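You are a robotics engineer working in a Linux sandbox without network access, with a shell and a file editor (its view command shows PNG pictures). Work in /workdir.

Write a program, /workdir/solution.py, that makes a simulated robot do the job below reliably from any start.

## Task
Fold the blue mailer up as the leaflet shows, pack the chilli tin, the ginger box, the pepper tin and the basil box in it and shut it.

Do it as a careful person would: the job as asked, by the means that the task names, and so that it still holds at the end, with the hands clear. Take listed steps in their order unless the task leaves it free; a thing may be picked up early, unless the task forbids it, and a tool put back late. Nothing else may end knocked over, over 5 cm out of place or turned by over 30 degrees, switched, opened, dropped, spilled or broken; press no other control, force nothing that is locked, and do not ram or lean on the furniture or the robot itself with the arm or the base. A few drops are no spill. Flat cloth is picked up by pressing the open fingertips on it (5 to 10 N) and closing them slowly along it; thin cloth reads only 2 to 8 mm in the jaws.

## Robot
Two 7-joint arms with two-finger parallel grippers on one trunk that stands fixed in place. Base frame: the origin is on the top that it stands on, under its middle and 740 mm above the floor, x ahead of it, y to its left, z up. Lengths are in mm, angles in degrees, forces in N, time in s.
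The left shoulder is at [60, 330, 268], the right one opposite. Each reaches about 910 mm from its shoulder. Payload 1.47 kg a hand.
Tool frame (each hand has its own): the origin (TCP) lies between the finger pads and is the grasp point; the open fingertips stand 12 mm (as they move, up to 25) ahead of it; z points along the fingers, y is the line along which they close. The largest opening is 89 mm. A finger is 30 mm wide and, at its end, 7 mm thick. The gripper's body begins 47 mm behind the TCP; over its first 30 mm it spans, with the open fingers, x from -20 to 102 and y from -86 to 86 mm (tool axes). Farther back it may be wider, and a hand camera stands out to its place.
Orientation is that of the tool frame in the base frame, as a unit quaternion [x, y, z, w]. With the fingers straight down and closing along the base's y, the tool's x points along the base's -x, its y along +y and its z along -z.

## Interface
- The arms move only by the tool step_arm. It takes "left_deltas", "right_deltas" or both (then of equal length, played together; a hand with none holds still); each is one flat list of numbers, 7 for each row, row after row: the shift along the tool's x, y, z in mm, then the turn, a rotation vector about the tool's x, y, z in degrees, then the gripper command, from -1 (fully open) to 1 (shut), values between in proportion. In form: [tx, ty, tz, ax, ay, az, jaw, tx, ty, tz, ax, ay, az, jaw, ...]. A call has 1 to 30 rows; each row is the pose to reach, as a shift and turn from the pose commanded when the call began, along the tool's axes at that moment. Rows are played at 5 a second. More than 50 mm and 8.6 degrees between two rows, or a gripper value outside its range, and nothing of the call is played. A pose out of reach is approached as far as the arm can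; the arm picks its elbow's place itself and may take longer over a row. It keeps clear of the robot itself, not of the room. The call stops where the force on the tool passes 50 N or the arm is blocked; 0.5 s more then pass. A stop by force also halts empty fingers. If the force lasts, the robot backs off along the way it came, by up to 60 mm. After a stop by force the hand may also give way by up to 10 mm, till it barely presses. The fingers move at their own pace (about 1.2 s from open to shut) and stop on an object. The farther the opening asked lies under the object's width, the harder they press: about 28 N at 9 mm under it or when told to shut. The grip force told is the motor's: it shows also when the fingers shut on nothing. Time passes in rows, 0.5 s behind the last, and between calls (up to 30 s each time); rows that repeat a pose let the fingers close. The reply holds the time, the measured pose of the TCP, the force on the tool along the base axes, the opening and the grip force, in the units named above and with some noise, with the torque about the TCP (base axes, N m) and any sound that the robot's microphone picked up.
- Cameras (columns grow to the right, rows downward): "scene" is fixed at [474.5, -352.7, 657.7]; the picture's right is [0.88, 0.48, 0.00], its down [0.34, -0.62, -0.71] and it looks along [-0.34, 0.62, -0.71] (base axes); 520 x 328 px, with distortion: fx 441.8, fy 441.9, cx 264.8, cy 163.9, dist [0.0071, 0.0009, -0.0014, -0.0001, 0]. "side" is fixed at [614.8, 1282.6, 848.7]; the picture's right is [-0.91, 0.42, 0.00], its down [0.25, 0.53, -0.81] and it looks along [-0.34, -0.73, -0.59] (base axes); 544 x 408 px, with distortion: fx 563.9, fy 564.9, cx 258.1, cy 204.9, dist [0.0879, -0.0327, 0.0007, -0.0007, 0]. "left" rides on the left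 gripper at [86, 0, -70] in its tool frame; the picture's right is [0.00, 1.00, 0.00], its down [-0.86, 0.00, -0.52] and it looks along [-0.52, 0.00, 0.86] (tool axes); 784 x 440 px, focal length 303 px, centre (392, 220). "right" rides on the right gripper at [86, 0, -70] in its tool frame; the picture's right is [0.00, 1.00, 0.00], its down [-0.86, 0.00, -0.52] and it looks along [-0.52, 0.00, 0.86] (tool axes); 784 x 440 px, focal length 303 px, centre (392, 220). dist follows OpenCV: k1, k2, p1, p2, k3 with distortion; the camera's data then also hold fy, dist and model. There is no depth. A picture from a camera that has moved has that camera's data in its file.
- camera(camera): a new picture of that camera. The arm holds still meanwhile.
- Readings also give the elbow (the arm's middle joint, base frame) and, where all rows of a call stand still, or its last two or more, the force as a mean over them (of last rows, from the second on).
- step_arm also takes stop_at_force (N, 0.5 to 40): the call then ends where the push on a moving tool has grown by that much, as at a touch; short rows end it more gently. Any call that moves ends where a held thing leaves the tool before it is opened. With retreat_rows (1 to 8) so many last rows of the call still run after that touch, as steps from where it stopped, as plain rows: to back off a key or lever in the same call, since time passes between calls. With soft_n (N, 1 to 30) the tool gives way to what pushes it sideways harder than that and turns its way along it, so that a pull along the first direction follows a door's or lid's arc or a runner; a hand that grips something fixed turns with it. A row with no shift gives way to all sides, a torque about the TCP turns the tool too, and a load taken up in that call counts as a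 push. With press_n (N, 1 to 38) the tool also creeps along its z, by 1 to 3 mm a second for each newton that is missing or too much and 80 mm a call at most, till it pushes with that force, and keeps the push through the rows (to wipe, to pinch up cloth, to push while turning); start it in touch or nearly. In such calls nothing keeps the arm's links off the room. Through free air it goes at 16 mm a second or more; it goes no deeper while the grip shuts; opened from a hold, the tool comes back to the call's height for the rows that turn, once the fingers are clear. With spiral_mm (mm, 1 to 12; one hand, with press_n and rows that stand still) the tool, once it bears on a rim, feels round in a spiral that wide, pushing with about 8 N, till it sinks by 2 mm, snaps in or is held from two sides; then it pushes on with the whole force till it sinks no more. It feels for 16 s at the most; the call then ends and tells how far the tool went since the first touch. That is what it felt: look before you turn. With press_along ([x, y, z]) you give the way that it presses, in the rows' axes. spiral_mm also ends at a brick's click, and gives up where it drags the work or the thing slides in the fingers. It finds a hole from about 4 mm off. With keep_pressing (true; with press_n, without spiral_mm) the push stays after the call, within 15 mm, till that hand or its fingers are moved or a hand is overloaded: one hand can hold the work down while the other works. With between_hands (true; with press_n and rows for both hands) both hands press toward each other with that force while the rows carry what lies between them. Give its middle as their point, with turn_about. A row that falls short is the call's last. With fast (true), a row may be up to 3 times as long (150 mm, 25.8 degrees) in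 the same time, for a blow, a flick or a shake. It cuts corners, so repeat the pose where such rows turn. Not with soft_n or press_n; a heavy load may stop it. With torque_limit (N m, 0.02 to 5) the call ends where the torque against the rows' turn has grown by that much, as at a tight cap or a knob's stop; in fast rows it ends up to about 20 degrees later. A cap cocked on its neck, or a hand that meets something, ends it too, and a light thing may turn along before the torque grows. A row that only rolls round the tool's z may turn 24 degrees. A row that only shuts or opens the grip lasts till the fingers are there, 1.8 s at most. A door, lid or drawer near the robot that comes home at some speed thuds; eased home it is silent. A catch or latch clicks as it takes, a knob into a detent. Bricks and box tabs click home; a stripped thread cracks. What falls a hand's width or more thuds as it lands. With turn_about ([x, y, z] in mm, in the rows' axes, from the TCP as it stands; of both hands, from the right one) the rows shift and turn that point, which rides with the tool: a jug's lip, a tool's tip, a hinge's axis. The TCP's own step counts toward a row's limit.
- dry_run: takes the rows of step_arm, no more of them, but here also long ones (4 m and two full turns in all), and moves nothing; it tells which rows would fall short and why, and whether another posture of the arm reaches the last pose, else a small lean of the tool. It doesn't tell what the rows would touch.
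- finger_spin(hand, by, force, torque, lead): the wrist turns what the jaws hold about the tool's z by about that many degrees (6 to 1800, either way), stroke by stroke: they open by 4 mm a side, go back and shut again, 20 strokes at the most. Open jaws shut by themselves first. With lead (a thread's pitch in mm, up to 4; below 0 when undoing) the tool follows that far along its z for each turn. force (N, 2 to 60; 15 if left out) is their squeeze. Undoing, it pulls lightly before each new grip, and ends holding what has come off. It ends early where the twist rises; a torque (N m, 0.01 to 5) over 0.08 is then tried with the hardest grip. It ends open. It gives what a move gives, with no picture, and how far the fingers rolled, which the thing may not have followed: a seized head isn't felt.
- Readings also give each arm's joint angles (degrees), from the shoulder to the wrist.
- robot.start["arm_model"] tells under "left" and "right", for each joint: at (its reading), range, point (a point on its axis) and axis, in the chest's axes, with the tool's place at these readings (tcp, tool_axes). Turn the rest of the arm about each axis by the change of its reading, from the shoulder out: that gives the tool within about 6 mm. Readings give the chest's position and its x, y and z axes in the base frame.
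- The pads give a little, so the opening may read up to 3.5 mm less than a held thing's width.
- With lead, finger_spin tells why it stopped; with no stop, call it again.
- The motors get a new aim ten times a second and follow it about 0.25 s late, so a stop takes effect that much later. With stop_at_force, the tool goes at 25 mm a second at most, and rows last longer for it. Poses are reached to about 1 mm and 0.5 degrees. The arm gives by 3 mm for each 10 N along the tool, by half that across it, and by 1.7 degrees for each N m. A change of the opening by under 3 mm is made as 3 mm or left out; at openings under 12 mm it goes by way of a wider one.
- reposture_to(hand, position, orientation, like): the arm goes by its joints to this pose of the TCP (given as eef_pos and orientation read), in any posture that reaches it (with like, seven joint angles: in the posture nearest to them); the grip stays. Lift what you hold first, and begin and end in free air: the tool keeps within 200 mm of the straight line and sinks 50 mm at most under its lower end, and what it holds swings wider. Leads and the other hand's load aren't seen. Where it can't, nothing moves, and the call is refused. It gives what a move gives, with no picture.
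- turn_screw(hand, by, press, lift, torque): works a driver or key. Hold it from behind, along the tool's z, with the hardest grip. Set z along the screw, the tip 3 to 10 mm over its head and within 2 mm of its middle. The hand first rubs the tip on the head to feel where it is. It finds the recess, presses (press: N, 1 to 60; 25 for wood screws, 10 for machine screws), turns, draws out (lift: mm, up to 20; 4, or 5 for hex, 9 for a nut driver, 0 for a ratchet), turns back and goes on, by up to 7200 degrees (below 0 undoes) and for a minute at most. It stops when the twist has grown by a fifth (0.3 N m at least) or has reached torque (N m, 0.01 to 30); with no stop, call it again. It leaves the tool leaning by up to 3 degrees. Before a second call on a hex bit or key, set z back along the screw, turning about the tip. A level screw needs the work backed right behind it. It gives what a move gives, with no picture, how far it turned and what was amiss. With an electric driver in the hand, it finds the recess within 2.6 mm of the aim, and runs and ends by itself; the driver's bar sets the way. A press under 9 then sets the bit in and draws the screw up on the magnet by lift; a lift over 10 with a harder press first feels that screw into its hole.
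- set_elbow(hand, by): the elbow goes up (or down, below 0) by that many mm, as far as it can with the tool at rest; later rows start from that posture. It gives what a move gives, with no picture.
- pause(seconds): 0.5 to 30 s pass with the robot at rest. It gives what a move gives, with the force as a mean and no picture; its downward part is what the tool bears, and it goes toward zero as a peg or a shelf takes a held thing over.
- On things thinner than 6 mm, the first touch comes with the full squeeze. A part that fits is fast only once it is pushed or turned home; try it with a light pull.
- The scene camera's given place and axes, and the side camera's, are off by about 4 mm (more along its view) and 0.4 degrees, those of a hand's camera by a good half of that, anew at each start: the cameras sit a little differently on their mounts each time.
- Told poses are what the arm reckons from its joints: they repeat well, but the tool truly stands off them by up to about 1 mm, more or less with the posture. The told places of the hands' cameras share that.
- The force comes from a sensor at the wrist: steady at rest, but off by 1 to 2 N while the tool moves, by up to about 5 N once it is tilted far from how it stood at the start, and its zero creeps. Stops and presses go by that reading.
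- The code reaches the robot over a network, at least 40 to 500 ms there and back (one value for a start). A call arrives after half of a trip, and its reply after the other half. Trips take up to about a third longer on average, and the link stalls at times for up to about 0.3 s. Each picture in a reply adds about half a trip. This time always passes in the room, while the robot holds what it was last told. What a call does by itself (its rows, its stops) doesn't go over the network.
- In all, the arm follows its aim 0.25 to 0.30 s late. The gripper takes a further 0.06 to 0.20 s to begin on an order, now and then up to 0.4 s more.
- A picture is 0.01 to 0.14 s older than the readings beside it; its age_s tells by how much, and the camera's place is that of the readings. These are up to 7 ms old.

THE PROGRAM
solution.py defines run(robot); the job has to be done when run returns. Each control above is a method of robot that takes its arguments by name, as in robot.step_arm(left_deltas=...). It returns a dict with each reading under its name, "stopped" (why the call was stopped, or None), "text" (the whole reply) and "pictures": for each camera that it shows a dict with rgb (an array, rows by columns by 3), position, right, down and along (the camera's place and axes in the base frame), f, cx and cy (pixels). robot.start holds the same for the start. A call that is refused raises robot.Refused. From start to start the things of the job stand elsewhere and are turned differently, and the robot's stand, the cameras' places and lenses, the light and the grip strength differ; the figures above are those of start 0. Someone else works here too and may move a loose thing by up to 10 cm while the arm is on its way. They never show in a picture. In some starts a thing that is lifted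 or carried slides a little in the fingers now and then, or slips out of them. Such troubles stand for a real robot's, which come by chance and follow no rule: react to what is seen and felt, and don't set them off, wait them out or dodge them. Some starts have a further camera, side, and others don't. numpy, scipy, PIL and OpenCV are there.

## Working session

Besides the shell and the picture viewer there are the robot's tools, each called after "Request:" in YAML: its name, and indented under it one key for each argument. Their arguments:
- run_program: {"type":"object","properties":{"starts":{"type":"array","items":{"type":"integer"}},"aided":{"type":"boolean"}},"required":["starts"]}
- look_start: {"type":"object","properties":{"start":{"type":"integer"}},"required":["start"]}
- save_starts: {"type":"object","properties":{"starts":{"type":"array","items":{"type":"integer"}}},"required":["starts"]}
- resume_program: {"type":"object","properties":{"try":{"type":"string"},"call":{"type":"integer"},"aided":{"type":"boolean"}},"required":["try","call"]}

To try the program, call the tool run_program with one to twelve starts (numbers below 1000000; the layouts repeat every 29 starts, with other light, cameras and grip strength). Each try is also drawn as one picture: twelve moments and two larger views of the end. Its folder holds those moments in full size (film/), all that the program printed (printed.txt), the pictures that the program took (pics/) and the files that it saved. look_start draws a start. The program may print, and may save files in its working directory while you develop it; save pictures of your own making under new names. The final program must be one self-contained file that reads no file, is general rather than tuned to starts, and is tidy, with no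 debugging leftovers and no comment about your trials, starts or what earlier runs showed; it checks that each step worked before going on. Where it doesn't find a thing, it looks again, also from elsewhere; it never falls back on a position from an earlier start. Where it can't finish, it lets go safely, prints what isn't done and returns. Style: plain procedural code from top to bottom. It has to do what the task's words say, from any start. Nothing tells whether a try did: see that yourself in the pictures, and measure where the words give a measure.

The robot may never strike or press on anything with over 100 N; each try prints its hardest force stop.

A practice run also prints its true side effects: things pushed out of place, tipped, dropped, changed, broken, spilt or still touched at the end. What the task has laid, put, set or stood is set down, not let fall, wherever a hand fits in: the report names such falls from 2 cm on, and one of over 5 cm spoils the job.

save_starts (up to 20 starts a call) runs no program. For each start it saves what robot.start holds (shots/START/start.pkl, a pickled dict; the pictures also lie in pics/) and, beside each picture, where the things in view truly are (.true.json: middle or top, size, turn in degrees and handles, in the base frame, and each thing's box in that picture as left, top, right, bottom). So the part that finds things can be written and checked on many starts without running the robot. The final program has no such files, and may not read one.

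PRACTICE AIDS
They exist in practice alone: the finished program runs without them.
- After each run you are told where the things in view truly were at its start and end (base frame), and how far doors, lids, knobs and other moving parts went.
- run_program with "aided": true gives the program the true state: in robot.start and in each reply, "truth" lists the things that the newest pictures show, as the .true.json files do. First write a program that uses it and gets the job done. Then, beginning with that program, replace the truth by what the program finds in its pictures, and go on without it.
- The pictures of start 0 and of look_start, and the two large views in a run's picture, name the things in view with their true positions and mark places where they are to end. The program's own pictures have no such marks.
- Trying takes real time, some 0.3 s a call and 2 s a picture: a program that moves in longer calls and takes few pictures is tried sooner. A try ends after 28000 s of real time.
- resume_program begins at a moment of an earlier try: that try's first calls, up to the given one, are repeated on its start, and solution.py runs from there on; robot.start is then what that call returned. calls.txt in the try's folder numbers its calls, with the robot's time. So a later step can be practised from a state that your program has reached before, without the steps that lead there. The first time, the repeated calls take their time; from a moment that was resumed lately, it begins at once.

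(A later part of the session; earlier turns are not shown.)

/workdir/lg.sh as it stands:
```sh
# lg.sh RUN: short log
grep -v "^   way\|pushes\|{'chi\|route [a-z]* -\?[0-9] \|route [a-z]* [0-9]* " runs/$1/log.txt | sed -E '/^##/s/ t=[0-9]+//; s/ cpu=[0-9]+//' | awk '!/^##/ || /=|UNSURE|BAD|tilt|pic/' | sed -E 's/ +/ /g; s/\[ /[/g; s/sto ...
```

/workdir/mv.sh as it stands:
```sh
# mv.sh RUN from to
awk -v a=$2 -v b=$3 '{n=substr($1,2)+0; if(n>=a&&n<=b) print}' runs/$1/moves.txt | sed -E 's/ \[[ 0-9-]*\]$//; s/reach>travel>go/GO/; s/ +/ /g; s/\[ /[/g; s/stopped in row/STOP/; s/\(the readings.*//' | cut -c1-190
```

```bash
cd /workdir && cat dev/ops.py
```

```text
# ---------------------------------------------------------------- travelling

DETOURS = (80, 125, 170, 230, 295, 345), (0, 90, -90, -170, -350), (0, 20, -20, 45, -45), (0, 0, 90, -90, -200), (0, 0, 45, -45, 90, -90)


def mailer_balls(places=None):
    points = points_at(S['place'][None] if places is None else places, mailer_points(S['angles'])).reshape(-1, 3)
    return np.float32(np.c_[points, np.full(len(points), 8.0)])


def arm_balls(hand, poses):
    return arm_room(hand, *stacked(poses))[0].reshape(-1, 4)


def path_rooms(hand, poses):
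    """For each of some poses, the room that a hand's arm has: in itself, beside the other arm, beside the mailer and over it."""
    balls, room, _ = arm_room(hand, *stacked(poses))
    if S['hold'][hand] == 'spice':
        balls[:, :2, 3] += 15
        room = np.minimum(room, np.maximum(mapped('table', balls[:, 0]) / 8 - 5, -5))
    other, mailer = arm_balls(OTHER[hand], [S['aim'][OTHER[hand]]]), mailer_balls()
    return np.stack([room + 20, gap(balls, other), gap(balls[:, 2:-6], mailer) + 10, gap(balls[:, :2], mailer) + 8], 1)


def way_by(hand, ends, detours, tight):
    """A way from over one pose to over another: its spare room, its stops and its toll.

    Each end has a detour: the height to rise to, and the change of radius, bearing, height and roll from there.
    """
    above, over = (at_height(pose, max(detour[0], pose[0][2])) for pose, detour in zip(ends, detours))
    away = [np.clip(polar(hand, pose) + np.insert(detour[1:], 3, [0, 0]), [245, -180, -190, -9, -9, -175], [800, 180, 120, 9, 9, 175])
            for pose, detour in zip((above, over), detours) if detour[1:].any()]
    stops = [above] + [from_polar(hand, q, over[2]) for q in away] + [over]
    poses = [shifted(p, 0, max(above[2], over[2])) for first, last in zip(stops, stops[1:]) for p in arc(hand, first, last, 30)]
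    apart = np.array([[distance(at_height(pose, 0), at_height(other, 0)) for other in ends] for pose in poses])
    rooms = (path_rooms(hand, poses) - np.minimum((tight + apart[..., None] / 8).min(1), 20)).min(1)
    return rooms.min(), stops, np.sum(1 + np.exp(-rooms / 5))


def route(hand, start, end, trials=0):
    """The lowest clear way round the shoulder from over one pose to over another: its spare room and its stops.

    If no plain way is clear, the best one is varied in some trials.
    """
    tight, best = path_rooms(hand, [start, end]) + [-3, -3, -3, 99], None
    plain = [(height, out, aside, 0, 0) for height in DETOURS[0] for out in DETOURS[1] for aside in DETOURS[2]]
    for detour in sorted(plain, key=lambda d: d[0] + abs(d[1]) + 4 * abs(d[2]) + 100 * any(d[1:])):
        way = way_by(hand, (start, end), np.array([detour] * 2), tight)
        if best is None or way[0] > min(best[0] + 3, -3):
            best, detours = way, np.array([detour] * 2)
        if best[0] >= -3:
            break
    dice = np.random.default_rng(0)
    for _ in range(trials if best[0] < -6 else 0):
        varied = np.where(dice.random((2, 5)) < 0.25, np.transpose([dice.choice(values, 2) for values in DETOURS]), detours)
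        way = way_by(hand, (start, end), varied, tight)
        if way[2] < best[2]:
            best, detours = way, varied
    return best[:2]


def swing(hand, pose):
    """Go to a raised pose by the joints, which brings the elbow straight up again. Tells whether it went."""
    try:
        S['reply'] = S['robot'].reposture_to(hand=hand, position=pose[0].tolist(), like=posture(hand, *pose[:2])[2].tolist(),
                                             orientation=Rotation.from_matrix(pose[1]).as_quat().tolist())
    except S['robot'].Refused as refusal:
        print('   refused', hand, refusal, polar(hand, pose), S['reply'][hand + '_joint angles'])  # DEV
        return False
    S['aim'][hand] = (measured(hand) if S['reply']['stopped'] else pose)[:2] + S['aim'][hand][2:]
    require(not (S['reply']['stopped'] and S['hold'][hand]), S['reply']['stopped'])
    return not S['reply']['stopped']


def lag(hand):
    return distance(measured(hand), S['aim'][hand])


def check_arrival(hand, slack):
    """Where an arm has not followed its aim, the next attempt is to be made with more room."""
    if lag(hand) > slack or abs(S['reply'][hand + '_joint angles'][2]) > 75:
        S['ample'] += 8
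        raise Failed('the %s arm fell short' % hand)


def hurry(hand, poses):
    stopped = move(hand, poses) if S['hold'][hand] else move(hand, poses, 140, 25, fast=True)
    require(not stopped, stopped)


def convey(hand, poses):
    """Carry a spice gently through some raised poses, so that it isn't flung if it slips. The elbow is set right on the spot."""
    for k in range(0, len(poses), 2):
        stopped = move(hand, poses[k:k + 2], 30)
        require(not stopped, stopped)
        if abs(S['reply'][hand + '_joint angles'][2]) > 12 or lag(hand) > 8:
            swing(hand, S['aim'][hand])


def go(hand, pose, again=True):
    """Take a hand over everything to a pose of the base frame."""
    resync(hand)
    start = S['aim'][hand]
    if distance(start, pose) < 22:
        hurry(hand, [pose])
        return
    room, stops = route(hand, start, pose, 600)
    if room < -3 or len(stops) > 2: print('   route', hand, round(room), *[p[0] for p in stops])  # DEV
    require(room > -40, 'the %s arm has no clear way' % hand)
    up = between(start, stops[0], 90, 8) + stops[:1] if stops[0][0][2] > start[0][2] + 1 else []
    change = abs(polar(hand, pose) - polar(hand, start))
    if S['hold'][hand] == 'spice':
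        hurry(hand, up[:-1])
        convey(hand, [p for first, last in zip(stops, stops[1:]) for p in arc(hand, first, last, 80)])
        up, stops = [], stops[-1:]
    elif abs(S['reply'][hand + '_joint angles'][2]) + change[1] / 2 + change[5] / 4 > 30:
        hurry(hand, up[:-1])
        up = []
        while len(stops) > 1 and swing(hand, stops[1]):
            stops = stops[1:]
    across = [p for first, last in zip(stops, stops[1:]) for p in arc(hand, first, last, 80)]
    hurry(hand, up + across + across[-1:] + between(stops[-1], pose, 60, 8))
    if lag(hand) > 12 and again and abs(S['reply'][hand + '_joint angles'][2]) < 15:
        go(hand, pose, False)
    elif lag(hand) > 12:
        # From now on the spot that the wrist could not get to counts as slightly too tight.
        S['stand'][hand] = np.vstack([S['stand'][hand], np.r_[posture(hand, *pose[:2])[1], -55]])
    check_arrival(hand, 12)


def watch(hand, avoid):
    """Take a free hand to a spot on its own side that is clear of some balls and from which its camera sees the mailer.

    Tells whether it had a clear way to one.
    """
    middle, start, shoulder = to_world(S['place'], [0, 30, 0]), S['aim'][hand], S['shoulder'][hand]
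    poses = []
    for radius in (230, 300, 380, 470):
        for bearing in range(-84, 85, 12):
            facing = wrap(heading(shoulder + turn(UP, bearing) @ [radius, 0, 0] - middle) - bearing)
            past_fingers = np.clip(wrap(facing + np.array([-50, 50])), -150, 150)
            roll = past_fingers[abs(past_fingers - polar(hand, start)[5]).argmin()]
            poses += [from_polar(hand, [radius, bearing, z - shoulder[2], 0, 0, roll], start[2]) for z in (220, 345)]
    balls, room, roll = arm_room(hand, *stacked(poses))
    things = np.vstack([avoid, mailer_balls(), arm_balls(OTHER[hand], [shifted(S['aim'][OTHER[hand]], z * UP) for z in (0, 100, 200)])])
    room, spots = np.minimum(room + 30, [gap(arm, things) for arm in balls]), stacked(poses)[0]
    cost = (20 * np.maximum(55 - room, 0) + 0.6 * np.linalg.norm(spots - start[0], axis=1)
            + 3 * np.maximum(110 - spots[:, 1] * np.sign(shoulder[1]), 0)
            + np.maximum(np.linalg.norm(spots - middle, axis=1), 330) + 0.5 * abs(roll - S['reply'][hand + '_joint angles'][6]))
    for k, trials in zip(np.argsort(cost)[[0, 1, 2, 3, 5, 8, 12, 17, 0, 2, 8]], [0] * 8 + [600] * 3):
        if route(hand, start, poses[k], trials)[0] >= (-15 if trials else -6):
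            go(hand, poses[k])
            return True
    return False


def make_way(hand, avoid):
    """Clear a free hand from some balls; where the other hand hems it in, that one draws back first."""
    if S['hold'][hand] or S['waiting'] == hand or gap(arm_balls(hand, [S['aim'][hand]]), avoid) > 30 or watch(hand, avoid):
        return
    print('   hemmed', hand)  # DEV
    require(not S['hold'][OTHER[hand]], 'the %s arm is hemmed in' % hand)
    home = from_polar(hand, [330, 0, 0, 0, 0, 0], 0.0)
    watch(OTHER[hand], arm_balls(hand, arc(hand, at_height(S['aim'][hand], home[0][2]), home, 60)))
    watch(hand, avoid)


def travel(hand, pose):
    """Go to a pose of the base frame; the other hand makes way unless it holds something."""
    start = S['aim'][hand]
    room, stops = route(hand, start, pose)
    if room < -3 or len(stops) > 2 or path_rooms(hand, [pose])[0, 1] < 15:
        height = max(170, start[0][2], pose[0][2])
        make_way(OTHER[hand], arm_balls(hand, arc(hand, at_height(start, height), at_height(pose, height), 60) + [pose]))
    if S['waiting'] == hand:
        S['waiting'] = None
    go(hand, pose)


def rise(hand, height):
    resync(hand)
    if S['aim'][hand][0][2] < height - 1:
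        hurry(hand, between(S['aim'][hand], at_height(S['aim'][hand], height), 90, 8))


def set_jaw(hand, jaw):
    """Open or shut empty fingers and wait for them."""
    for _ in range(3):
        if abs(measured(hand)[2] - jaw) > 3:
            move(hand, [shifted(S['aim'][hand], 0, jaw)])
    S['aim'][hand] = shifted(S['aim'][hand], 0, jaw)


def dwell(seconds):
    """Let a crease set."""
    S['reply'] = S['robot'].pause(seconds=seconds)


# ---------------------------------------------------------------- looking at the mailer

def support(views, place, angles):
    """How well some pictures bear out a state of the mailer: edges found count for it, edges missing and wood in place of card against it."""
    shown, matched = agreement(views, place, angles)
    wood = sum(np.sum(blueness(view, to_world(place, mailer_points(angles))[None]) < -0.5) for view in views)
    return matched - 3 * (shown - matched + wood) if matched > 0.45 * shown else -9999


def measure(views, place, expected):
    """Fit the mailer near a place. The panels in expected are tried at other angles too. Returns place, angles and whether they are sure."""
    angles, before = dict(S['angles'], **expected), {name: S['angles'][name] for name in expected}
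    slack = {name: 12 if name in expected else 3 for name in PANELS if name in expected or abs(angles[name]) > 5 or name in ('lid', 'flap')}
    others = [{name: angle} for name in expected for angle in range(0, 97, 3) if angle < max(expected[name], before[name]) + 20 or len(expected) > 5]
    place, angles, spread = fit(views, place, {name: angles[name] * (name in slack) for name in PANELS}, slack)
    for _ in range(min(len(expected), 4)):
        states = [angles] + [dict(angles, **before)] * (len(expected) > 1 and before != expected)
        trials = [angles] + [dict(state, **other) for state in states for other in others]
        best = max(trials, key=lambda trial: support(views, place, trial) + (30 + 2 * len(expected)) * (trial is angles))
        if best is angles:
            break
        place, angles, spread = fit(views, place, best, slack)
    shown, matched = agreement(views, place, angles)
    sure = spread < 2 and matched > max(60, 0.55 * shown)
    DBG['q'] = ['s%.1f %d/%d' % (spread, matched, shown)]  # DEV
    return place, angles, sure


def measure_at_rest(views, place, expected):
    """Measure the mailer as it lies on its floor or, if it has tipped, on its half-raised back wall."""
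    back, S['angles']['floor'] = S['angles']['back'], 0.0
    level = measure(views, place, expected)
    if 12 < back < 45 and not any(S['hold'].values()):
        tipped_back = measure(views, level[0], dict(expected, floor=back))
        if tipped_back[1]['floor'] > 8 and support(views, *tipped_back[:2]) > support(views, *level[:2]) + 100:
            return tipped_back
    return level


def see(expected={}):
    """Measure the mailer's place and folds, from other viewpoints too if need be. expected holds the angles that have just changed."""
    for attempt in range(4):
        views = pictures(S['mounts'])
        place, angles, sure = measure_at_rest(views, S['place'], expected)
        place, angles, sure = audit(views, expected, place, angles, sure)  # DEV
        if not sure:
            place, angles, sure = measure_at_rest(views, search(views, S['place'], (130, 130, 45)), expected)
        if sure:
            S['place'], S['angles'] = place, angles
            return views
        free = [hand for hand in HANDS if not S['hold'][hand]]
        for hand in free[attempt % 2:][:1] or free:
            watch(hand, np.r_[S['aim'][hand][0], 20][None])
    raise Failed('the mailer cannot be made out')


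# ---------------------------------------------------------------- hands at the mailer

def aimed(hand):
    """The commanded pose of a hand in the mailer's frame."""
    tcp, axes, jaw = S['aim'][hand]
    return to_mailer(S['place'], tcp), turn(UP, -S['place'][2]) @ axes, jaw


def reach(hand, pose):
    """Bring a hand down to a pose of the mailer's frame; if the mailer lies loose, make sure that it is still there."""
    target = placed(S['place'], pose)
    travel(hand, target)
    if not S['hold'][OTHER[hand]]:
        see()
        require(distance(placed(S['place'], pose), target) < 20, 'the mailer has moved')
        travel(hand, placed(S['place'], pose))
    if not S['hold'][hand]:
        set_jaw(hand, pose[2])
    resync(hand)


def follow(hand, poses, mm=8, degrees=4, **options):
    """Move through poses of the mailer's frame. Only a touch that was asked for may stop that."""
    slack = 10 + lag(hand) + np.linalg.norm(force(hand)) + 30 * ('press_n' in options)
    stopped = move(hand, [placed(S['place'], pose) for pose in poses], mm, degrees, **options)
    require(not stopped or 'as was asked' in stopped, stopped)
    check_arrival(hand, slack + np.linalg.norm(force(hand)))
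    return stopped


def let_go(*hands):
    for hand in hands:
        hold, S['hold'][hand], grip = S['hold'][hand], None, aimed(hand)
        if hold == 'press':
            follow(hand, [shifted(grip, (16 + 0.6 * force(hand)[2]) * UP)], 12)
        elif hold == 'front':
            follow(hand, [spread(grip, jaw) for jaw in (16, 30, 45, 60, 72, 72)], 15)
            set_jaw(hand, 72)
            rise(hand, 125)
            S['angles']['front'] = S['front at rest']
            if not S['hold'][OTHER[hand]]:
                S['place'] = S['place'] + turn(UP, S['place'][2])[:, 1] * (89 - S['front at rest']) / 3
        elif hold in ('flap', 'wall'):
            set_jaw(hand, 42)
            follow(hand, [shifted(grip, -65 * grip[1][:, 2], 42)], 45)


def go_ahead(hand, pose, hold):
    """Where the other hand, at its hold, would bar a hand's way to a pose, send the hand ahead to wait over that."""
    other, over = OTHER[hand], placed(S['place'], shifted(pose, 20 * UP))
    aim, S['aim'][other] = S['aim'][other], placed(S['place'], hold)
    room, S['aim'][other] = route(hand, S['aim'][hand], over)[0], aim
    if room < -10:
        print('   ahead', hand, round(room))  # DEV
        let_go(*HANDS)
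        travel(hand, over)
        S['waiting'] = hand


def lean_on(hand, push, jaw=None):
    """Shift a hand's aim so that it presses with about a given force, a vector in the mailer's frame."""
    move(hand, [shifted(S['aim'][hand], 0.38 * (force(hand) + turn(UP, S['place'][2]) @ push), jaw)] * 2, 3, 4)


def bear_down(hand, newtons):
    """Press straight down, and keep pressing while the other hand works."""
    follow(hand, [aimed(hand)] * 5, press_n=newtons, press_along=(-aimed(hand)[1][2]).tolist(), keep_pressing=True)
    S['hold'][hand] = 'press'


def press_down(hand, pose, newtons):
    """Pin the card to the table with the fingertips."""
    reach(hand, shifted(pose, 25 * UP))
    follow(hand, [shifted(pose, z * UP) for z in np.r_[14, steps(4, -newtons / 3, 3)]], 12)
    for _ in range(2):
        lean_on(hand, -newtons * UP)
    bear_down(hand, newtons)
    S['angles']['floor'] = 0.0
    require(force(hand)[2] > newtons / 2 and distance(measured(hand), placed(S['place'], pose)) < 12, 'the card is not pinned down')


def holding(hand, hold, grip):
    return S['hold'][hand] == hold and distance(aimed(hand), grip) < 16


def squeeze(hand, hold):
    """Wait till the fingers have shut on a wall."""
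    for _ in range(4):
        opening = measured(hand)[2]
        move(hand, [S['aim'][hand]] * 2)
        if measured(hand)[2] > opening - 1:
            break
    S['hold'][hand] = hold
    require(1.2 < measured(hand)[2] < 12, 'the fingers have no hold on the ' + hold)


def pinch_front(hand, grip):
    """Take the front wall, unless the hand has it there already; the outer finger sets it upright."""
    if not holding(hand, 'front', grip):
        let_go(*[each for each in HANDS if S['hold'][each] != 'wall'])
        wide = 28 + 62.5 * cos(S['angles']['front'] - 6)
        rim, level_rim = (on_panel(dict(S['angles'], floor=floor), 'front', 0, -124) for floor in (S['angles']['floor'], 0))
        astride_rim = shifted(spread(grip, wide), rim - level_rim)
        reach(hand, shifted(astride_rim, 50 * UP))
        S['front at rest'] = S['angles']['front']
        require(not follow(hand, [astride_rim, spread(grip, wide)], 15, stop_at_force=8), 'the fingers met the top of the front wall')
        follow(hand, [spread(grip, jaw) for jaw in steps(wide, 0, 14)], 15)
        squeeze(hand, 'front')
        follow(hand, [shifted(grip, -1.5 * UP)])
        S['angles']['front'] = 88
        see()


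def pinch_flap(hand, grip):
    """Take the upright flap where it stands, unless the hand has it there already."""
    if not holding(hand, 'flap', grip):
        let_go(hand)
        over = shifted(grip, [0, on_panel(S['angles'], 'flap', 0, 280)[1] - grip[0][1], 0], 50)
        reach(hand, shifted(over, 62 * UP))
        require(not follow(hand, [over], 20, stop_at_force=6), 'the fingers met the top of the flap')
        follow(hand, [grip] * 3)
        squeeze(hand, 'flap')
        see()


def touch_table(hand, pose):
    """Set the shut fingertips lightly on the table."""
    reach(hand, shifted(pose, 20 * UP))
    follow(hand, [shifted(pose, z * UP) for z in np.r_[14, 8, 4, steps(2, -7, 1.5)]], stop_at_force=3)


def lift_edge(hand, edge, way, newtons, last):
    """Get a flat panel off the table: push on its cut edge, carry it up by friction and let the crease set a little."""
    touch_table(hand, shifted(edge, 6 * way))
    start = shifted(aimed(hand), -3 * way)
    inward = (-edge[1].T @ way).tolist()
    follow(hand, [start] * 6, press_n=newtons / 2, press_along=inward, keep_pressing=True)
    if S['hold'][OTHER[hand]] == 'press':
        lean_on(OTHER[hand], 0.7 * newtons * way - force(OTHER[hand]) * UP)
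        bear_down(OTHER[hand], 23)
    follow(hand, [start] * 4 + [shifted(start, 62.5 * (way * (cos(a) - 1) + UP * sin(a))) for a in steps(0, last, last / 18)],
           press_n=newtons, press_along=inward)
    dwell(1.5)
    follow(hand, [shifted(aimed(hand), (62.5 * (1 - cos(last)) + 0.7 * newtons + 8) * way)], 12)
    resync(hand)
    follow(hand, [at_height(shifted(edge, 8 * way), aimed(hand)[0][2]), shifted(edge, 8 * way)], 12)


def fold_over(hand, stroke, seconds):
    """Lead a panel round its crease, let that set and go back the same way."""
    reach(hand, stroke[0])
    follow(hand, stroke, 12, 8)
    dwell(seconds)
    follow(hand, stroke[:0:-2] + stroke[:1], 30, 8)


# ---------------------------------------------------------------- moving the mailer

def push(hand, grip, places):
    """Slide the flat blank through some places by a finger at its edge."""
    out = unit(BLANK_MIDDLE - to_mailer(places[0], to_world(places[1], BLANK_MIDDLE)))
    make_way(OTHER[hand], arm_balls(hand, [placed(place, grip) for place in places]))
    touch_table(hand, shifted(grip, 6 * out))
    grip = at_height(grip, measured(hand)[0][2] + 0.2)
    stopped = move(hand, [placed(place, grip) for place in places], 8, 4)
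    S['place'] = places[-1]
    follow(hand, [shifted(aimed(hand), 6 * out), shifted(aimed(hand), 6 * out + 20 * UP)])
    rise(hand, 170)
    require(not stopped, stopped)
    see()


def carry(hand, grip, places):
    """Slide the mailer through some places by its front wall."""
    if not holding(hand, 'front', grip):
        let_go(*HANDS)
    make_way(OTHER[hand], np.vstack([arm_balls(hand, [placed(place, grip) for place in places]), mailer_balls(places)[::5]]))
    pinch_front(hand, grip)
    poses = [placed(place, at_height(aimed(hand), grip[0][2])) for place in places[1:]]
    stopped = move(hand, poses + [poses[-1], shifted(poses[-1], -1.5 * UP)], 25, 6)
    S['place'] = places[-1]
    require(not stopped, stopped)
    see()


def prepare(*tasks, workers=HANDS):
    """Bring the mailer to where the first task, and if possible the others, can be done. Returns its worker, hold and strokes' numbers."""
    flat = S['angles']['front'] < 30
    for _ in range(8):
        room, worker, hold, choice = best_way(S['place'], tasks[0], workers)
        legs = room < S['ample'] and S['angles']['back'] + S['angles']['lid'] < 102 and (plan_pushes(tasks[0]) if flat else plan_carry(tasks, workers))
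        if not legs:
            break
        for hand, grip, places in legs:
            miss = S['place'] - places[0]
            if np.linalg.norm([miss[0], miss[1], 3 * wrap(miss[2])]) < 15:
                (push if flat else carry)(hand, grip, places + miss)
    print('   plan', round(room), worker, hold and (hold[0], round(heading(hold[1][:, 0]))), choice)  # DEV
    require(room > -12 and not legs, 'the arms have no room at the mailer')
    return worker, hold, choice
```

```bash
cd /workdir && cat dev/strokes.py && cat dev/plan.py && cat dev/end.py
```

```text
# ---------------------------------------------------------------- strokes and holds, in the mailer's frame

def floor_holds(us, vs, cameras=(0, 90, 180, 270)):
    return [fingers([u, v, 3], camera) for u in us for v in vs for camera in cameras]


def leaning_holds(spots, lean=15):
    """Shut fingers that press on the card with a corner. Each spot is u, v and the heading toward which the hand leans."""
    return [fingers([u - 15 * cos(way), v - 15 * sin(way), 3 + 15 * sin(lean)], way + half, 0.0, (lean * cos(way), lean * sin(way)))
            for u, v, way in spots for half in (0, 180)]


def front_grips(us=(-72, -40, 40, 72)):
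    return [fingers([u, -61.5, 30], camera) for u in us for camera in (0, 180)]


def spread(grip, jaw):
    """A grip on the front wall, opened outward: the inner finger stays near the wall's foot."""
    return shifted(grip, [0, min(0, 8 - jaw / 2), tip_length(jaw) - tip_length(0)], jaw)


def raising(crease, way, length, camera, angles, below=18, leans=0):
    """Poses in which the fingers' narrow side carries the free edge of a panel round its crease; the hand may lean outward."""
    way, poses = np.array([way[0], way[1], 0.0]), []
    for angle, radius, lean in np.broadcast(angles, length, leans):
        along, out, finger = (way * cos(a) + UP * sin(a) for a in (angle, angle - 90, max(angle, 90 - lean)))
        point = np.array([crease[0], crease[1], 1.5]) + 1.5 * out + radius * along - below * finger
        poses.append(touching([point[0], point[1], max(point[2], 1)], -way, camera, lean * way[:2]))
    return poses


def front_lift(last=146):
    angles = np.r_[0, steps(18, last, 6)]
    strokes = [raising((u, -61.5), (0, -1), np.interp(angles, [0, 18, 66, 120], [62.5, 58.5, 62.5, 69]), camera, angles,
                       leans=np.interp(angles, [30, 130], [0, 26])) for u in (-28, 28) for camera in (90, 270)]
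    holds = floor_holds((-45, 0, 45), (44,), (0, 180)) + floor_holds((-45, 0, 45), (40,), (90,))
    return [strokes], holds, ['front', 'left front ear', 'right front ear']


def back_crease(grips):
    strokes = [[shifted(grip, [0, 123 * (1 - cos(a)), 123 * sin(a)], 0.0) for a in steps(0, 75, 6.25)] for grip in grips]
    holds = leaning_holds([(s * u, 108, 90 - s * way) for s in SIDES for u, way in ((30, 0), (70, 45), (80, 75))])
    return [strokes], floor_holds((-70, 0, 70), (103,), (0, 90, 180)) + holds[::2], list(PANELS)


def back_fold(last=147):
    strokes = [raising((u, 61.5), (0, 1), 239, camera, steps(22, last, 6), 30) for u in (-50, 0, 50) for camera in (90, 270)]
    return [strokes], floor_holds((214,), (0,), (0,)) + floor_holds((-214,), (0,), (180,)), ['flap', 'left wing', 'right wing']


def ear_strokes(s, end, last=156):
    """end is -1 for the front ear and 1 for the back one, where the hand leans out from under the lid."""
    strokes = []
    for camera in [90 - 90 * s] + ([270 + 45 * s, 270] if end < 0 else []):
        stroke, axes = [], turn(UP, camera)
        for angle in steps(0, last, 8):
            along, out = np.array([s * cos(angle), -end * sin(angle), 0]), np.array([s * sin(angle), end * cos(angle), 0])
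            lean = (s * np.interp(angle, [65, 115], [30, 0]), -np.interp(angle, [20, 90, 146], [0, 10, 18])) if end > 0 else (0, 0)
            corner = axes @ ([15, 12, 0] * np.tanh((4 * out + along * (angle < 20)) @ axes))
            stroke.append(fingers([s * 100, end * 62.5 + 1, 22] + 41 * along + 1.5 * out + corner, camera, 0.0, lean))
        lead = [[s * 35, 32, 0], [0, 25, 0]] if end > 0 else [[0, -14, 0]]
        strokes.append([shifted(stroke[0], by) for by in lead] + stroke)
    return strokes


def strip_strokes(s):
    """The shut fingers raise the side strip and lay its end over."""
    strokes = []
    for camera in (0, 180):
        stroke = []
        for angle in np.r_[0, steps(6, 96, 5)]:
            stroke += raising((s * 103.2, -10), (s, 0), np.interp(angle, [0, 6, 30, 70], [130.8, 127, 120, 122]), camera, [angle],
                              np.interp(angle, [25, 70], [11, 22]))
        strokes.append(stroke + [fingers([s * (115 - 44 * sin(a)), -10, 70 + 38 * cos(a)], camera) for a in steps(24, 84, 12)])
    return strokes


def straddling(s, inner, outer, z, rock=0):
    """Fingers on either side of a side wall. The hand leans forward, so that its palm can reach the wall's rim."""
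    return fingers([s * (inner + outer) / 2, 14, z], 270, outer - inner, (s * rock, -29))


def roll_strokes(s):
    """The inner finger strokes the raised strip down over the ears, the outer one keeps the outer wall upright."""
    tips = [(188, 242, 90), (150, 204, 94), (110, 164, 100), (90, 144, 98), (78, 128, 91), (73, 122, 82), (71, 118, 72), (68, 112, 63),
            (66, 107, 54), (69, 106, 44), (72, 106, 34), (74, 106, 21), (80, 106, 21), (86, 106, 21), (92, 106, 21), (99, 99, 21)]
    return [[straddling(s, *tip) for tip in tips]]


def catch_stroke(s, outer):
    """The fingers gather up a side wall that has sprung back half rolled."""
    stroke = [straddling(s, 57 + 55 * cos(angle), 109 + 55 * cos(angle), 16 + 55 * sin(angle), 28) for angle in np.linspace(outer - 14, 84, 5)]
    return [shifted(stroke[0], 70 * UP)] + stroke + [straddling(s, 66, 114, 70, 12)]


def brace_strokes(s, back=76):
    """The rear fingertip draws a back ear down, and so the back wall up, till the front fingertip is on the front ear."""
    angles = np.maximum((70, 70, 70, 71, 75, 80, 85, 88), back - 7)
    points = [[s * 102, 45 + radius * cos(angle + 40), 0.9 + radius * sin(angle + 40)] for angle, radius in zip(angles, [80, 71, 68] + [66.5] * 5)]
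    return [[fingers(point, camera, 20, (0, -2)) for point in points] for camera in (0, 180)]


def flap_grips(us=(-64, 64)):
    return [fingers([u, 64, 193], camera) for u in us for camera in (0, 180)]


def wing_strokes(s, last=146):
    strokes = []
    for camera in (270 + 40 * s, 270 + 85 * s):
        stroke, axes = [], turn(UP, camera)
        for angle in steps(0, last, 8):
            along, out = np.array([s * cos(angle), -sin(angle), 0]), np.array([s * sin(angle), cos(angle), 0])
            lean = s * np.interp(angle, [60, 120], [16, 4]), -np.interp(angle, [20, 90, 140], [0, 10, 18])
            corner = axes @ ([15, 10, 0] * np.tanh((4 * out + along * (angle < 20)) @ axes))
            stroke.append(fingers([s * 92, 63, 132] + 41 * along + 1.5 * out + corner, camera, 0.0, lean))
        strokes.append([shifted(stroke[0], by) for by in ([s * 20, 25, 0], [0, 18, 0])] + stroke)
    return strokes


def tipped(grip, angle):
    """A grip on the upright flap, tipped forward about its crease."""
    fold, crease = turn([1, 0, 0], angle), np.array([0, 64, 184.5])
    return crease + fold @ (grip[0] - crease), fold @ grip[1], grip[2]


def flap_strokes(angles, last=126):
    """The ends of the shut fingers lead the flap's edge down round its crease."""
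    points = [on_panel(dict(angles, flap=angle), 'flap', 0, 300.5 - 15 * (angle > 90), 0) - [0, 15 * (angle > 90), 0]
              for angle in steps(angles['flap'], last, 6)]
    return [[fingers(point + [u, 0, 0], camera) for point in points] for u in (-15, 15) for camera in (90, 270)]


def rim_holds():
    """Shut fingertips on top of a side wall, clear of the lid."""
    return [fingers([s * 113, -22, 62], 90 - 90 * s, 0.0, (s * 14, 0)) for s in SIDES]


def astride(u, camera, lid, flap, lean=0, slack=0):
    """Open fingers astride the flap's crease: the front fingertip on the flap, the rear one on the lid."""
    angles, across = dict(back=89, lid=lid, flap=flap), np.array([0, cos(lean), sin(lean)])
    front, normal = on_panel(angles, 'flap', u, 286, 0), panel_frames(angles)['lid'][0][:, 2]
    jaw = (on_panel(angles, 'lid', u, 200, 0) - front) @ normal / (across @ normal) + slack
    return fingers(front + across * jaw / 2, camera, jaw, (0, -lean))


def shut_strokes(angles, flap=115):
    """Astride the crease, the fingers fold the flap under and lead it in behind the front wall."""
    first = angles['back'] + angles['lid'] - 89
    states = [(first, angle, 0, 14) for angle in steps(angles['flap'] - 10, flap, 8)]
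    states += [(lid, flap, max(0, lid - 46), np.interp(lid, [first, 10], [14, 0])) for lid in steps(first, 67, 4)]
    strokes = []
    for camera in (0, 180):
        stroke = [astride(0, camera, *state) for state in states]
        strokes.append(stroke + [fingers([0, -62 + stroke[-1][2] / 2, 70], camera, stroke[-1][2])])
    return strokes


SLOTS = {'chilli tin': (25, 31, 0), 'ginger box': (-36.5, 31, 5), 'pepper tin': (25, -25, 0), 'basil box': (-36.5, -25, 5)}


def spice_grip(length):
    """The grip across a spice's length, in a frame under its middle; the hand leans away from the lid."""
    return fingers([0, -6, 11], 270, length, (0, -9))


def side_grips():
    """Grips across a spice's width, which leave the hand free to lean along it."""
    return [fingers([-lean / 5, 0, 7 + 15 * sin(lean)], camera, SPICE_WIDTH, (lean, 0)) for lean in (0, 12, 24) for camera in (0, 180)]


def slot(u, v, tilt, length):
    """That grip at a place on the mailer's floor, tilted about the spice's right end to clear the left wall."""
    tcp, axes, jaw = spice_grip(length)
    tip, end = turn([0, 1, 0], tilt), np.array([length / 2, 0, 0])
    return tip @ (tcp - end) + end + [u, v, 3], tip @ axes, jaw


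def nudge(v, us=(-30, -20, -12, -5, 2, 7, 9.5, 9.5, 2)):
    """The shut fingers push a tin along to the right wall."""
    return [fingers([u, v, 18], 270, 0.0, (0, -9)) for u in us]


def ear_fold(s):
    return [ear_strokes(s, 1), ear_strokes(s, -1)], front_grips((-72 * s, -40 * s)), []


def strip_lift(s):
    return [strip_strokes(s)], front_grips((-72 * s, -40 * s)), [SIDES[s] + ' inner']


def first_wall(s):
    return [[[grip] for grip in front_grips((72 * s, 40 * s))], roll_strokes(s)], [stroke[-1] for stroke in brace_strokes(-s)], []


def second_wall(s):
    return [roll_strokes(s)], front_grips((-72 * s, -40 * s)), []


def packing():
    return [[[slot(*SLOTS[name], SPICES[name][0]) for name in SPICES]]], [], []


def wing_fold(s):
    return [wing_strokes(s)], flap_grips((-64 * s,)), []


def closing():
    return [[[tipped(grip, angle) for angle in steps(0, 50, 6)] for grip in flap_grips((-64, 0, 64))],
            flap_strokes(dict(back=89, flap=24)), shut_strokes(dict(back=89, lid=0, flap=69))], rim_holds(), []


# ---------------------------------------------------------------- where to work
# A task is (jobs, holds, rising): each job is a list of strokes that would do it, holds are the poses in which the other hand
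# could hold the mailer meanwhile, and rising names the panels that need free air over them.

SPACING = np.array([20.0, 20.0, 10.0])
AMPLE, REGRIP, PUSH = 12, 14, 25
BLANK_MIDDLE = np.array([0.0, 72.0, 0.0])
FLOOR_CORNERS = np.array([[u, v, 0.0] for u in (-100, 100) for v in (-60, 60)])


def poses_at(places, poses):
    tcp, axes, jaw = stacked(poses)
    return points_at(places, tcp), Rotation.from_rotvec(np.radians(places[:, 2:]) * UP).as_matrix()[:, None] @ axes, jaw


def from_feet(points):
    """How far points lie from the stand's pole and the arms' bases. Flat card slides under these."""
    return np.min([np.hypot(points[..., 0] - foot[0], points[..., 1] - foot[1]) for foot in (POLE_BALLS[0], *S['shoulder'].values())], 0) - 70


def task_ways(places, task, worker):
    """For each place: the room that the best way of doing a task leaves, and the numbers of its hold and its strokes."""
    (jobs, holds, rising), count = task, len(places)
    samples = [stroke[k] for job in jobs for stroke in job for k in np.linspace(0, len(stroke) - 1, 6).round().astype(int)]
    balls, room, roll = arm_room(worker, *poses_at(places, samples))
    room = room.reshape(count, -1, 6).min(2) - 200 * (abs(np.diff(roll.reshape(count, -1, 6))).max(2) > 180)
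    panels = points_at(places, mailer_points(S['angles'], ['floor'] + rising))
    rooms = [room[:, :, None], mapped('table', points_at(places, FLOOR_CORNERS)).min(1)[:, None, None] + 12,
             np.minimum(from_feet(panels), mapped('clear', panels)).min(1)[:, None, None] + 12]
    if holds:
        poses = poses_at(places, holds)
        held, held_room, _ = arm_room(OTHER[worker], *poses)
        held_room = np.minimum(held_room, over_table(poses[0]) - 20)
        held[..., len(HAND_BALLS), 3] += 15  # The arms give each other's wrists a wide berth.
        apart, hopeful = np.zeros(room.shape + (len(holds),)), np.minimum(room.max(1), held_room.max(1)) > -20
        apart[hopeful] = gap(balls[hopeful, :, None], held[hopeful, None]).reshape(-1, room.shape[1], 6, len(holds)).min(2)
        rooms += [apart, held_room[:, None]]
    cost = sum(np.exp(-np.clip(part, -300, 300) / 8) for part in rooms)
    costs = np.split(cost, np.cumsum([len(job) for job in jobs])[:-1], 1)
    change = [0.2 * (distance(aimed(OTHER[worker]), pose) > 16) for pose in holds] or 0
    hold = (np.mean([part.min(1) for part in costs], 0) + change).argmin(1)
    costs = [part[np.arange(count), :, hold] for part in costs]
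    return -8 * np.log(np.max([part.min(1) for part in costs], 0)), hold, np.array([part.argmin(1) for part in costs]).T


def best_way(place, task, workers):
    """The best way of doing a task at a place: its room, its worker, its hold and the numbers of its strokes."""
    ways = {worker: [part[0] for part in task_ways(place[None], task, worker)] for worker in workers}
    worker = max(workers, key=lambda hand: ways[hand][0] + 30 * bool(S['hold'][OTHER[hand]] and ways[hand][0] > S['ample']))
    return ways[worker][0], worker, task[1][ways[worker][1]] if task[1] else None, ways[worker][2]


def shortfall(places, task, workers):
    """For each place, what the lack of room for a task counts, in steps of the mailer's way."""
    room = np.max([task_ways(places, task, worker)[0] for worker in workers], 0)
    return np.interp(room, [-300, -12, 0, S['ample'], S['ample'] + 10], [3000, 500, 150, 12, 0])


def crowding(places):
    """For each place: what the mailer's nearness to other things counts, and how many of its points meet one or tip it off the table."""
    frames = world_frames((0, 0, 0), S['angles'])
    outline = carried(frames, EDGE_PANEL, EDGE_POINT)[EDGE_CUT][::4]
    points = points_at(places, outline)
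    feet = from_feet(points)
    clear = np.minimum(mapped('clear', points), np.where(outline[:, 2] > 8, feet, 999))
    depth = mapped('table', points_at(places, np.array([outline.mean(0), [0, 0, 0]]))).min(1)
    toll = np.maximum(25 - clear.min(1), 0) / 10 + np.maximum(-feet.min(1), 0) / 100
    return toll, np.sum(clear < 0, 1) + np.maximum(50 - depth, 0)


def pushes():
    """For each way of pushing the flat blank by its edge: the grips for it, and the places, in the blank's frame, that it goes through.

    The fingers push with their narrow side, since their rounded backs would ride up on the card.
    """
    contacts = [((u, -124), 90) for u in (-130, -80, -40, 40, 80, 130)] + [((u, 300.5), 270) for u in (-50, 0, 50)]
    for s in SIDES:
        contacts += [((s * u, v), 90 + 90 * s) for u, v in ((156.5, -88), (234, -35), (234, 35), (156.5, 84), (145.5, 197), (87, 266))]
        contacts += [((s * 212, end * 56.6), 180 + 90 * end) for end in SIDES]
    for (u, v), way in contacts:
        inward = turn(UP, way)[:, 0]
        rate = np.cross([u, v, 0] - BLANK_MIDDLE, inward)[2] / 145
        path, spot = [], BLANK_MIDDLE
        for yaw in np.degrees(5 * rate / 145 / np.hypot(1, rate)) * np.arange(23):
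            path.append(spot - turn(UP, yaw) @ BLANK_MIDDLE + yaw * UP)
            spot = spot + turn(UP, yaw) @ inward * 5 / np.hypot(1, rate)
        for end in (8, 15, 23):
            yield [touching([u, v, 1], inward, camera) for camera in (way, way + 180)], np.array(path[:end])


def plan_pushes(task):
    """The fewest pushes, each a hand, a grip and some places, that bring the flat blank to a place with room for a task."""
    places, plans, seen, best = S['place'][None], [[]], set(), (np.inf, [])
    for depth in range(12):
        tolls, clashes = crowding(places)
        totals = PUSH * depth + 4 * tolls + np.hstack([shortfall(places[k:k + 32], task, HANDS) for k in range(0, len(places), 32)])
        if totals.min() < best[0]:
            best = totals.min(), plans[totals.argmin()]
        longer = []
        for grips, path in pushes() if best[0] > PUSH * (depth + 1.5) else ():
            paths = points_at(places, path) + places[:, None] * UP
            cells = [tuple(cell) for cell in np.round(paths[:, -1] / SPACING) % [999, 999, 36]]
            ks = np.flatnonzero([cell not in seen for cell in cells])
            if len(ks):
                rooms = np.min([np.hstack([arm_room(hand, *poses_at(paths[ks, end], grips))[1] for hand in HANDS]) for end in (0, -1)], 0)
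                free = np.maximum(crowding(paths[ks, -1])[1], crowding(paths[ks, len(path) // 2])[1]) <= clashes[ks]
                for k, room in zip(ks[free], rooms[free]):
                    if room.max() > 4 + 4 * bool(depth) and cells[k] not in seen:
                        seen.add(cells[k])
                        longer.append(plans[k] + [(HANDS[room.argmax() // 2], grips[room.argmax() % 2], paths[k])])
        print('   pushes', depth, len(places), round(totals.min()), places[totals.argmin()], round(time.process_time()))  # DEV
        if not longer:
            break
        places, plans = np.array([plan[-1][2][-1] for plan in longer]), longer
    return best[1]


def cheapest_ways(cells, tolls, able, held):
    """For each cell that can be reached from (0, 0, 0), cheapest first: the cost, the cell before it and the grips (bits) for the last leg."""
    number = {cell: k for k, cell in enumerate(map(tuple, cells.tolist()))}
    moves = [(*step.tolist(), np.linalg.norm(step * [1, 1, 1.2])) for step in np.argwhere(np.ones((3, 3, 3))) - 1 if step.any()]
    cells, heap, found = list(number), [(0, number[0, 0, 0], None, held)], {}
    while heap:
        cost, k, before, grips = heapq.heappop(heap)
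        if k not in found:
            found[k], (x, y, yaw) = (cost, before, grips), cells[k]
            for dx, dy, dyaw, length in moves:
                n = number.get((x + dx, y + dy, (yaw + dyaw) % 36))
                usable = n is not None and n not in found and able[k] & able[n]
                if usable:
                    heapq.heappush(heap, (cost + length * (1 + tolls[n]) + REGRIP * (not usable & grips), n, k, usable & grips or usable))
    return found


def plan_carry(tasks, workers):
    """The first leg, a hand, a grip on the front wall and some places, of the mailer's way to a better place for some tasks."""
    cells, grips = np.argwhere(np.ones((61, 91, 36))) - [30, 45, 0], front_grips()
    places = S['place'] + cells * SPACING
    cells = cells[(abs(places[:, 0] - 380) < 320) & (abs(places[:, 1]) < 520) & (mapped('table', places * [1, 1, 0]) > 10) | ~cells.any(1)]
    tolls, clashes = np.hstack([crowding(S['place'] + part * SPACING) for part in np.array_split(cells, 40)])
    free = clashes <= np.maximum(clashes[~cells.any(1)], 2)
    cells, tolls = cells[free], (tolls + 3 * clashes)[free]
    places, holders = S['place'] + cells * SPACING, [(hand, grip) for hand in HANDS for grip in grips]
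    rooms = np.vstack([np.hstack([arm_room(hand, *poses_at(places[k:k + 64], grips))[1] for hand in HANDS]) for k in range(0, len(places), 64)])
    held = sum(1 << k for k, (hand, grip) in enumerate(holders) if holding(hand, 'front', grip))
    able = [sum(1 << int(k) for k in np.flatnonzero(row > 10 * cell.any())) for row, cell in zip(rooms, cells)]
    found = cheapest_ways(cells, tolls, able, held)
    order, best = list(found), (np.inf, None)
    for first in range(0, len(order), 16):
        ks = np.array(order[first:first + 16])
        totals = [found[k][0] + 3 * (k != order[0]) for k in ks] + 4 * tolls[ks]
        for n, task in enumerate(tasks):
            ks, totals = ks[totals < best[0]], totals[totals < best[0]]
            if len(ks):
                totals += np.minimum(shortfall(places[ks], task, HANDS if n else workers), 2 * REGRIP if n else np.inf)
        best = min([best, *zip(totals, ks)])
    way = [best[1]]
    while way[0] != order[0]:
        way.insert(0, found[way[0]][1])
    print('   way', len(cells), len(order), round(best[0]), round(found[best[1]][0]), len(way), places[way[-1]], round(time.process_time()))  # DEV
    if len(way) == 1:
        return []
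    end = 1
    while end + 1 < len(way) and found[way[end]][2] & found[way[end + 1]][2]:
        end += 1
    _, worker, hold, choice = best_way(places[way[-1]], tasks[0], workers)
    next_grips = {worker: tasks[0][0][0][choice[0]][0], OTHER[worker]: hold or grips[0]}
    k = max((k for k in range(len(holders)) if found[way[end]][2] >> k & 1),
            key=lambda k: min(rooms[way[:end + 1], k].min(), 50) * (1 + 5 * (distance(holders[k][1], next_grips[holders[k][0]]) < 1)))
    return [(*holders[k], places[way[:end + 1]])]




def run(robot):
    begin(robot)
    try:
        main()
    except Failed as step:
        print('Not done: the step "%s" and those after it.' % step)
        try:
            recover()
        except (Failed, robot.Refused) as trouble:
            print('Not done: taking the hands clear (%s).' % trouble)
```

View /tmp/m.png

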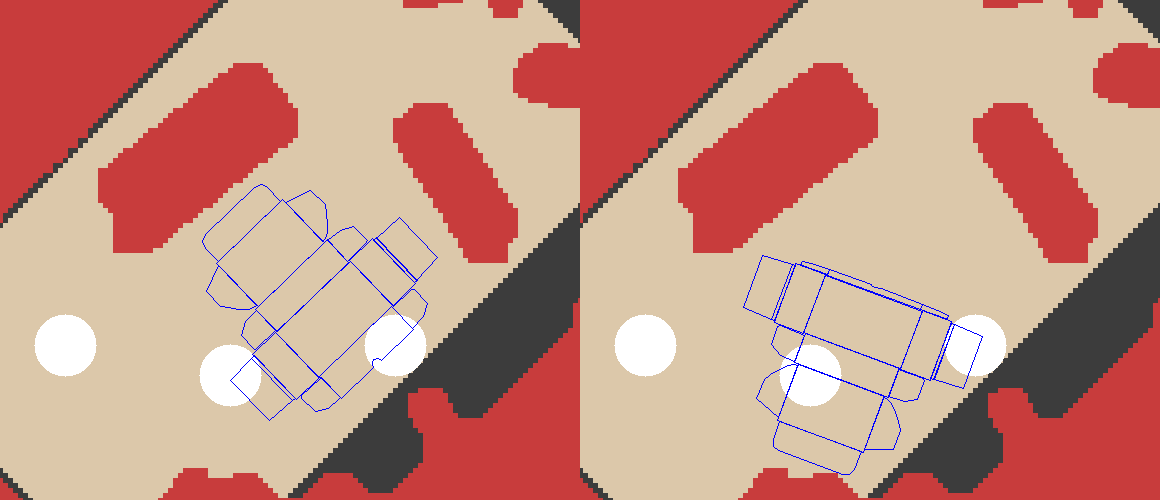

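```bash
cd /workdir && sh lg.sh 071_start11 900 | grep -v pushes | cut -c1-190 | tail -60
```

```text
== 0 survey 
== 33 t=44 raise_front 
 plan 1 right (([-45, 44, 28.]), 180) [3]
## 216 see20 [0. -0.5 0.4] front=17/18
## 225 see21 [0.2 -0.1 -0.3] front=79/80/-11
== 225 t=386 crease_back 
## 231 see22 [0.3 0.9 -0. ]/-11
## 240 see23 [-0.8 1.2 0.1]/-11
## 245 see24 [1.1 -0.8 0.2]/-5
 plan 2 left (([-71.8, 105.8, 31. ]), 165) [7]
## 260 see25 [0.7 -0.9 0.4] back=11/10/-8
crease back: the back wall has stayed flat
== 268 t=466 crease_back 1
## 272 see26 [2.6 0.9 -0.2] s0.7 520/813 BAD tilt 16 front=89/56/17 rt=8 ri=9 lfe=15/-9 lt=4/-0 li=5/-0
## 277 see27 [1.7 1.3 -0.2] tilt 16 front=89/56 lfe=14/-9
## 286 see28 [0.7 0.6 -0.1] tilt 12 front=89/77/18 lfe=14/-9
## 291 see29 [-0.6 0.7 0.2] tilt 13 front=90/77/18 lfe=14/-9
 plan 4 left (([-64, 102, 31.]), 135) [6]
## 299 see30 [0.4 2.6 0.5] s0.9 293/577 UNSURE tilt 13 front=79/57/18 lfe=14/-9
## 304 see31 [0.9 1.2 0.5] s1.0 311/736 UNSURE tilt 13 front=86/57/18 lfe=14/-9
## 309 see32 [0.5 0.8 0.4] s0.7 358/720 UNSURE tilt 13 front=84/57 lfe=14/-9
## 315 see33 [0.3 0.6 0.4] s0.8 365/782 UNSURE tilt 13 front=86/57/18 lfe=14/-9
crease back: the mailer cannot be made out
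== 321 t=552 crease_back 2
## 325 see34 [1.3 1.9 0.6] s0.9 453/798 BAD tilt 13 front=74/57 back=5/18 ri=5/-9 lo=4/0
 plan 1 left (([-64, 102, 31.]), 135) [6]
## 333 see35 [1. 2.1 0.5] tilt 17 front=72/55/18/-9
## 342 see36 [-0. 0.6 0.2] tilt 12 front=88/78/18/-9
## 357 see37 [1. -0.1 -0.5] s0.8 327/517 BAD tilt 12 front=88/78 back=4/17/-9
crease back: the back wall has stayed flat
== 367 t=629 crease_back 3
## 371 see38 [2.8 1.7 -0.1] s0.8 491/824 BAD tilt 18 front=96/54/18 lid=4/4 lfe=39/-9 li=4/-0
 plan 4 left (([-64, 102, 31.]), 135) [6]
## 379 see39 [2.8 1.4 -0.5] tilt 19 front=97/52/19 lfe=39/-9
## 388 see40 [1.2 0.4 0.2] tilt 12 front=88/77/17 lfe=39/-9
## 403 see41 [1.7 0.7 -0.6] s0.8 299/502 BAD tilt 12 front=88/78/16 lfe=39/-9
crease back: the back wall has stayed flat
== 413 t=728 crease_back 4
## 417 see42 [2.8 2. 0.2] s0.8 443/795 BAD tilt 18 front=82/53/18 lid=5/5 lfe=40/-9 li=5/-0
 plan 3 left (([-64, 102, 31.]), 135) [6]
## 425 see43 [1. 1. -0.] s0.7 306/573 UNSURE tilt 14 front=77/48/17 lfe=40/-9
## 433 see44 [2.6 1.8 -0. ] tilt 18 front=76/48/18 lfe=40/-9
crease back: the mailer has moved
FAILED crease back
end 433 785.3 237
```

```bash
cd /workdir && python fs.py 071_start11 245 262 2>&1 | cut -c1-220; sh mv.sh 071_start11 245 262 | cut -c1-220; cat fs.py
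```

```text
#246 t=433 r press_down>GO tip [-65.3 103.4 32.2] F [0.2 0.1 1. ] op 0.0 g22 [38 -18 -10 168 21 32 65]
#247 t=435 r press_down tip [-65.5 103. 5.4] F [4.5 5.5 18. ] op 0.0 g22 [42 -10 -12 168 28 26 59]
#248 t=436 r press_down>lean_on tip [-65.6 103. 5.3] F [1.7 3.1 19.3] op 0.0 g21 [42 -11 -12 168 29 25 59]
#249 t=437 r press_down>lean_on tip [-65.5 103.1 5.3] F [-0.5 2.2 18.2] op 0.0 g22 [42 -11 -12 168 29 25 59]
#250 t=439 r press_down>bear_down tip [-65.5 103. 5.3] F [-0.3 2.8 19.5] op 0.0 g22 [42 -11 -12 168 29 25 59]
#251 t=442 l tip [73.8 27.6 147.7] F [3.6 -3.1 1.9] op 3.2 g25 [74 -12 -7 139 -2 53 28]
#253 t=447 l tip [72.7 -28.8 113.8] F [3.2 -1.3 1.6] op 2.8 g25 [70 -13 -11 146 -3 46 20]
#254 t=449 r let_go tip [-63.4 107.3 26.1] F [0. 0. 0.] op 0.0 g22 [38 -17 -10 169 22 31 64]
#255 t=451 r watch>go tip [-174.7 18.5 195.1] F [0.4 0. -0.2] op 0.0 g22 [20 -16 3 135 1 61 110]
#256 t=453 l tip [72.3 -62.1 29.9] F [0.4 0.3 6.6] op 2.8 g25 [67 -2 -14 152 0 29 12]
#261 t=457 r watch>go tip [-173.9 19.6 195. ] F [0.4 0.1 0. ] op 0.0 g23 [20 -16 3 135 1 61 110]
#262 t=459 l let_go tip [72.2 -90. 28.8] F [0.1 2.2 2.7] op 72.4 [65 -1 -16 153 -1 27 8]
 #246 t=433 r press_down>GO tip [-65.3 103.4 32.2] F [0.2 0.1 1. ] oF [1.6 1. 7.9] op 0.0 g22 
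 #247 t=435 r press_down tip [-65.5 103. 5.4] F [4.5 5.5 18. ] oF [1.8 0. 6. ] op 0.0 g22 
 #248 t=436 r press_down>lean_on tip [-65.6 103. 5.3] F [1.7 3.1 19.3] oF [0.9 0. 5.9] op 0.0 g21 
 #249 t=437 r press_down>lean_on tip [-65.5 103.1 5.3] F [-0.5 2.2 18.2] oF [3.6 0.1 6.9] op 0.0 g22 
 #250 t=439 r press_down>bear_down tip [-65.5 103. 5.3] F [-0.3 2.8 19.5] oF [1.3 0.6 6.1] op 0.0 g22 
 #251 t=442 l tip [73.8 27.6 147.7] F [3.6 -3.1 1.9] oF [-0. 2.3 19.1] op 3.2 g25 
 #253 t=447 l tip [72.7 -28.8 113.8] F [3.2 -1.3 1.6] oF [-0.6 2. 18.6] op 2.8 g25 
 #254 t=449 r let_go tip [-63.4 107.3 26.1] F [0. 0. 0.] oF [-0.3 0.2 0.3] op 0.0 g22 
 #255 t=451 r watch>go tip [-174.7 18.5 195.1] F [0.4 0. -0.2] oF [0.1 0.1 0.1] op 0.0 g22 
 #256 t=453 l tip [72.3 -62.1 29.9] F [0.4 0.3 6.6] oF [0.3 0.3 0. ] op 2.8 g25 
 #261 t=457 r watch>go tip [-173.9 19.6 195. ] F [0.4 0.1 0. ] oF [-0.1 -0.1 3.4] op 0.0 g23 
 #262 t=459 l let_go tip [72.2 -90. 28.8] F [0.1 2.2 2.7] oF [0.4 0.1 -0.2] op 72.4 
# fs.py RUN from to : base-frame moves with joints
import sys,re
for l in open(f'runs/{sys.argv[1]}/moves.txt'):
    n=int(l.split()[0][1:])
    if int(sys.argv[2])<=n<=int(sys.argv[3]): print(re.sub(r' +',' ',re.sub(r'oF \[[^]]*\]','',l.replace('reach>travel>go','GO'))).replace('[ ','[').strip()[:170])
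```

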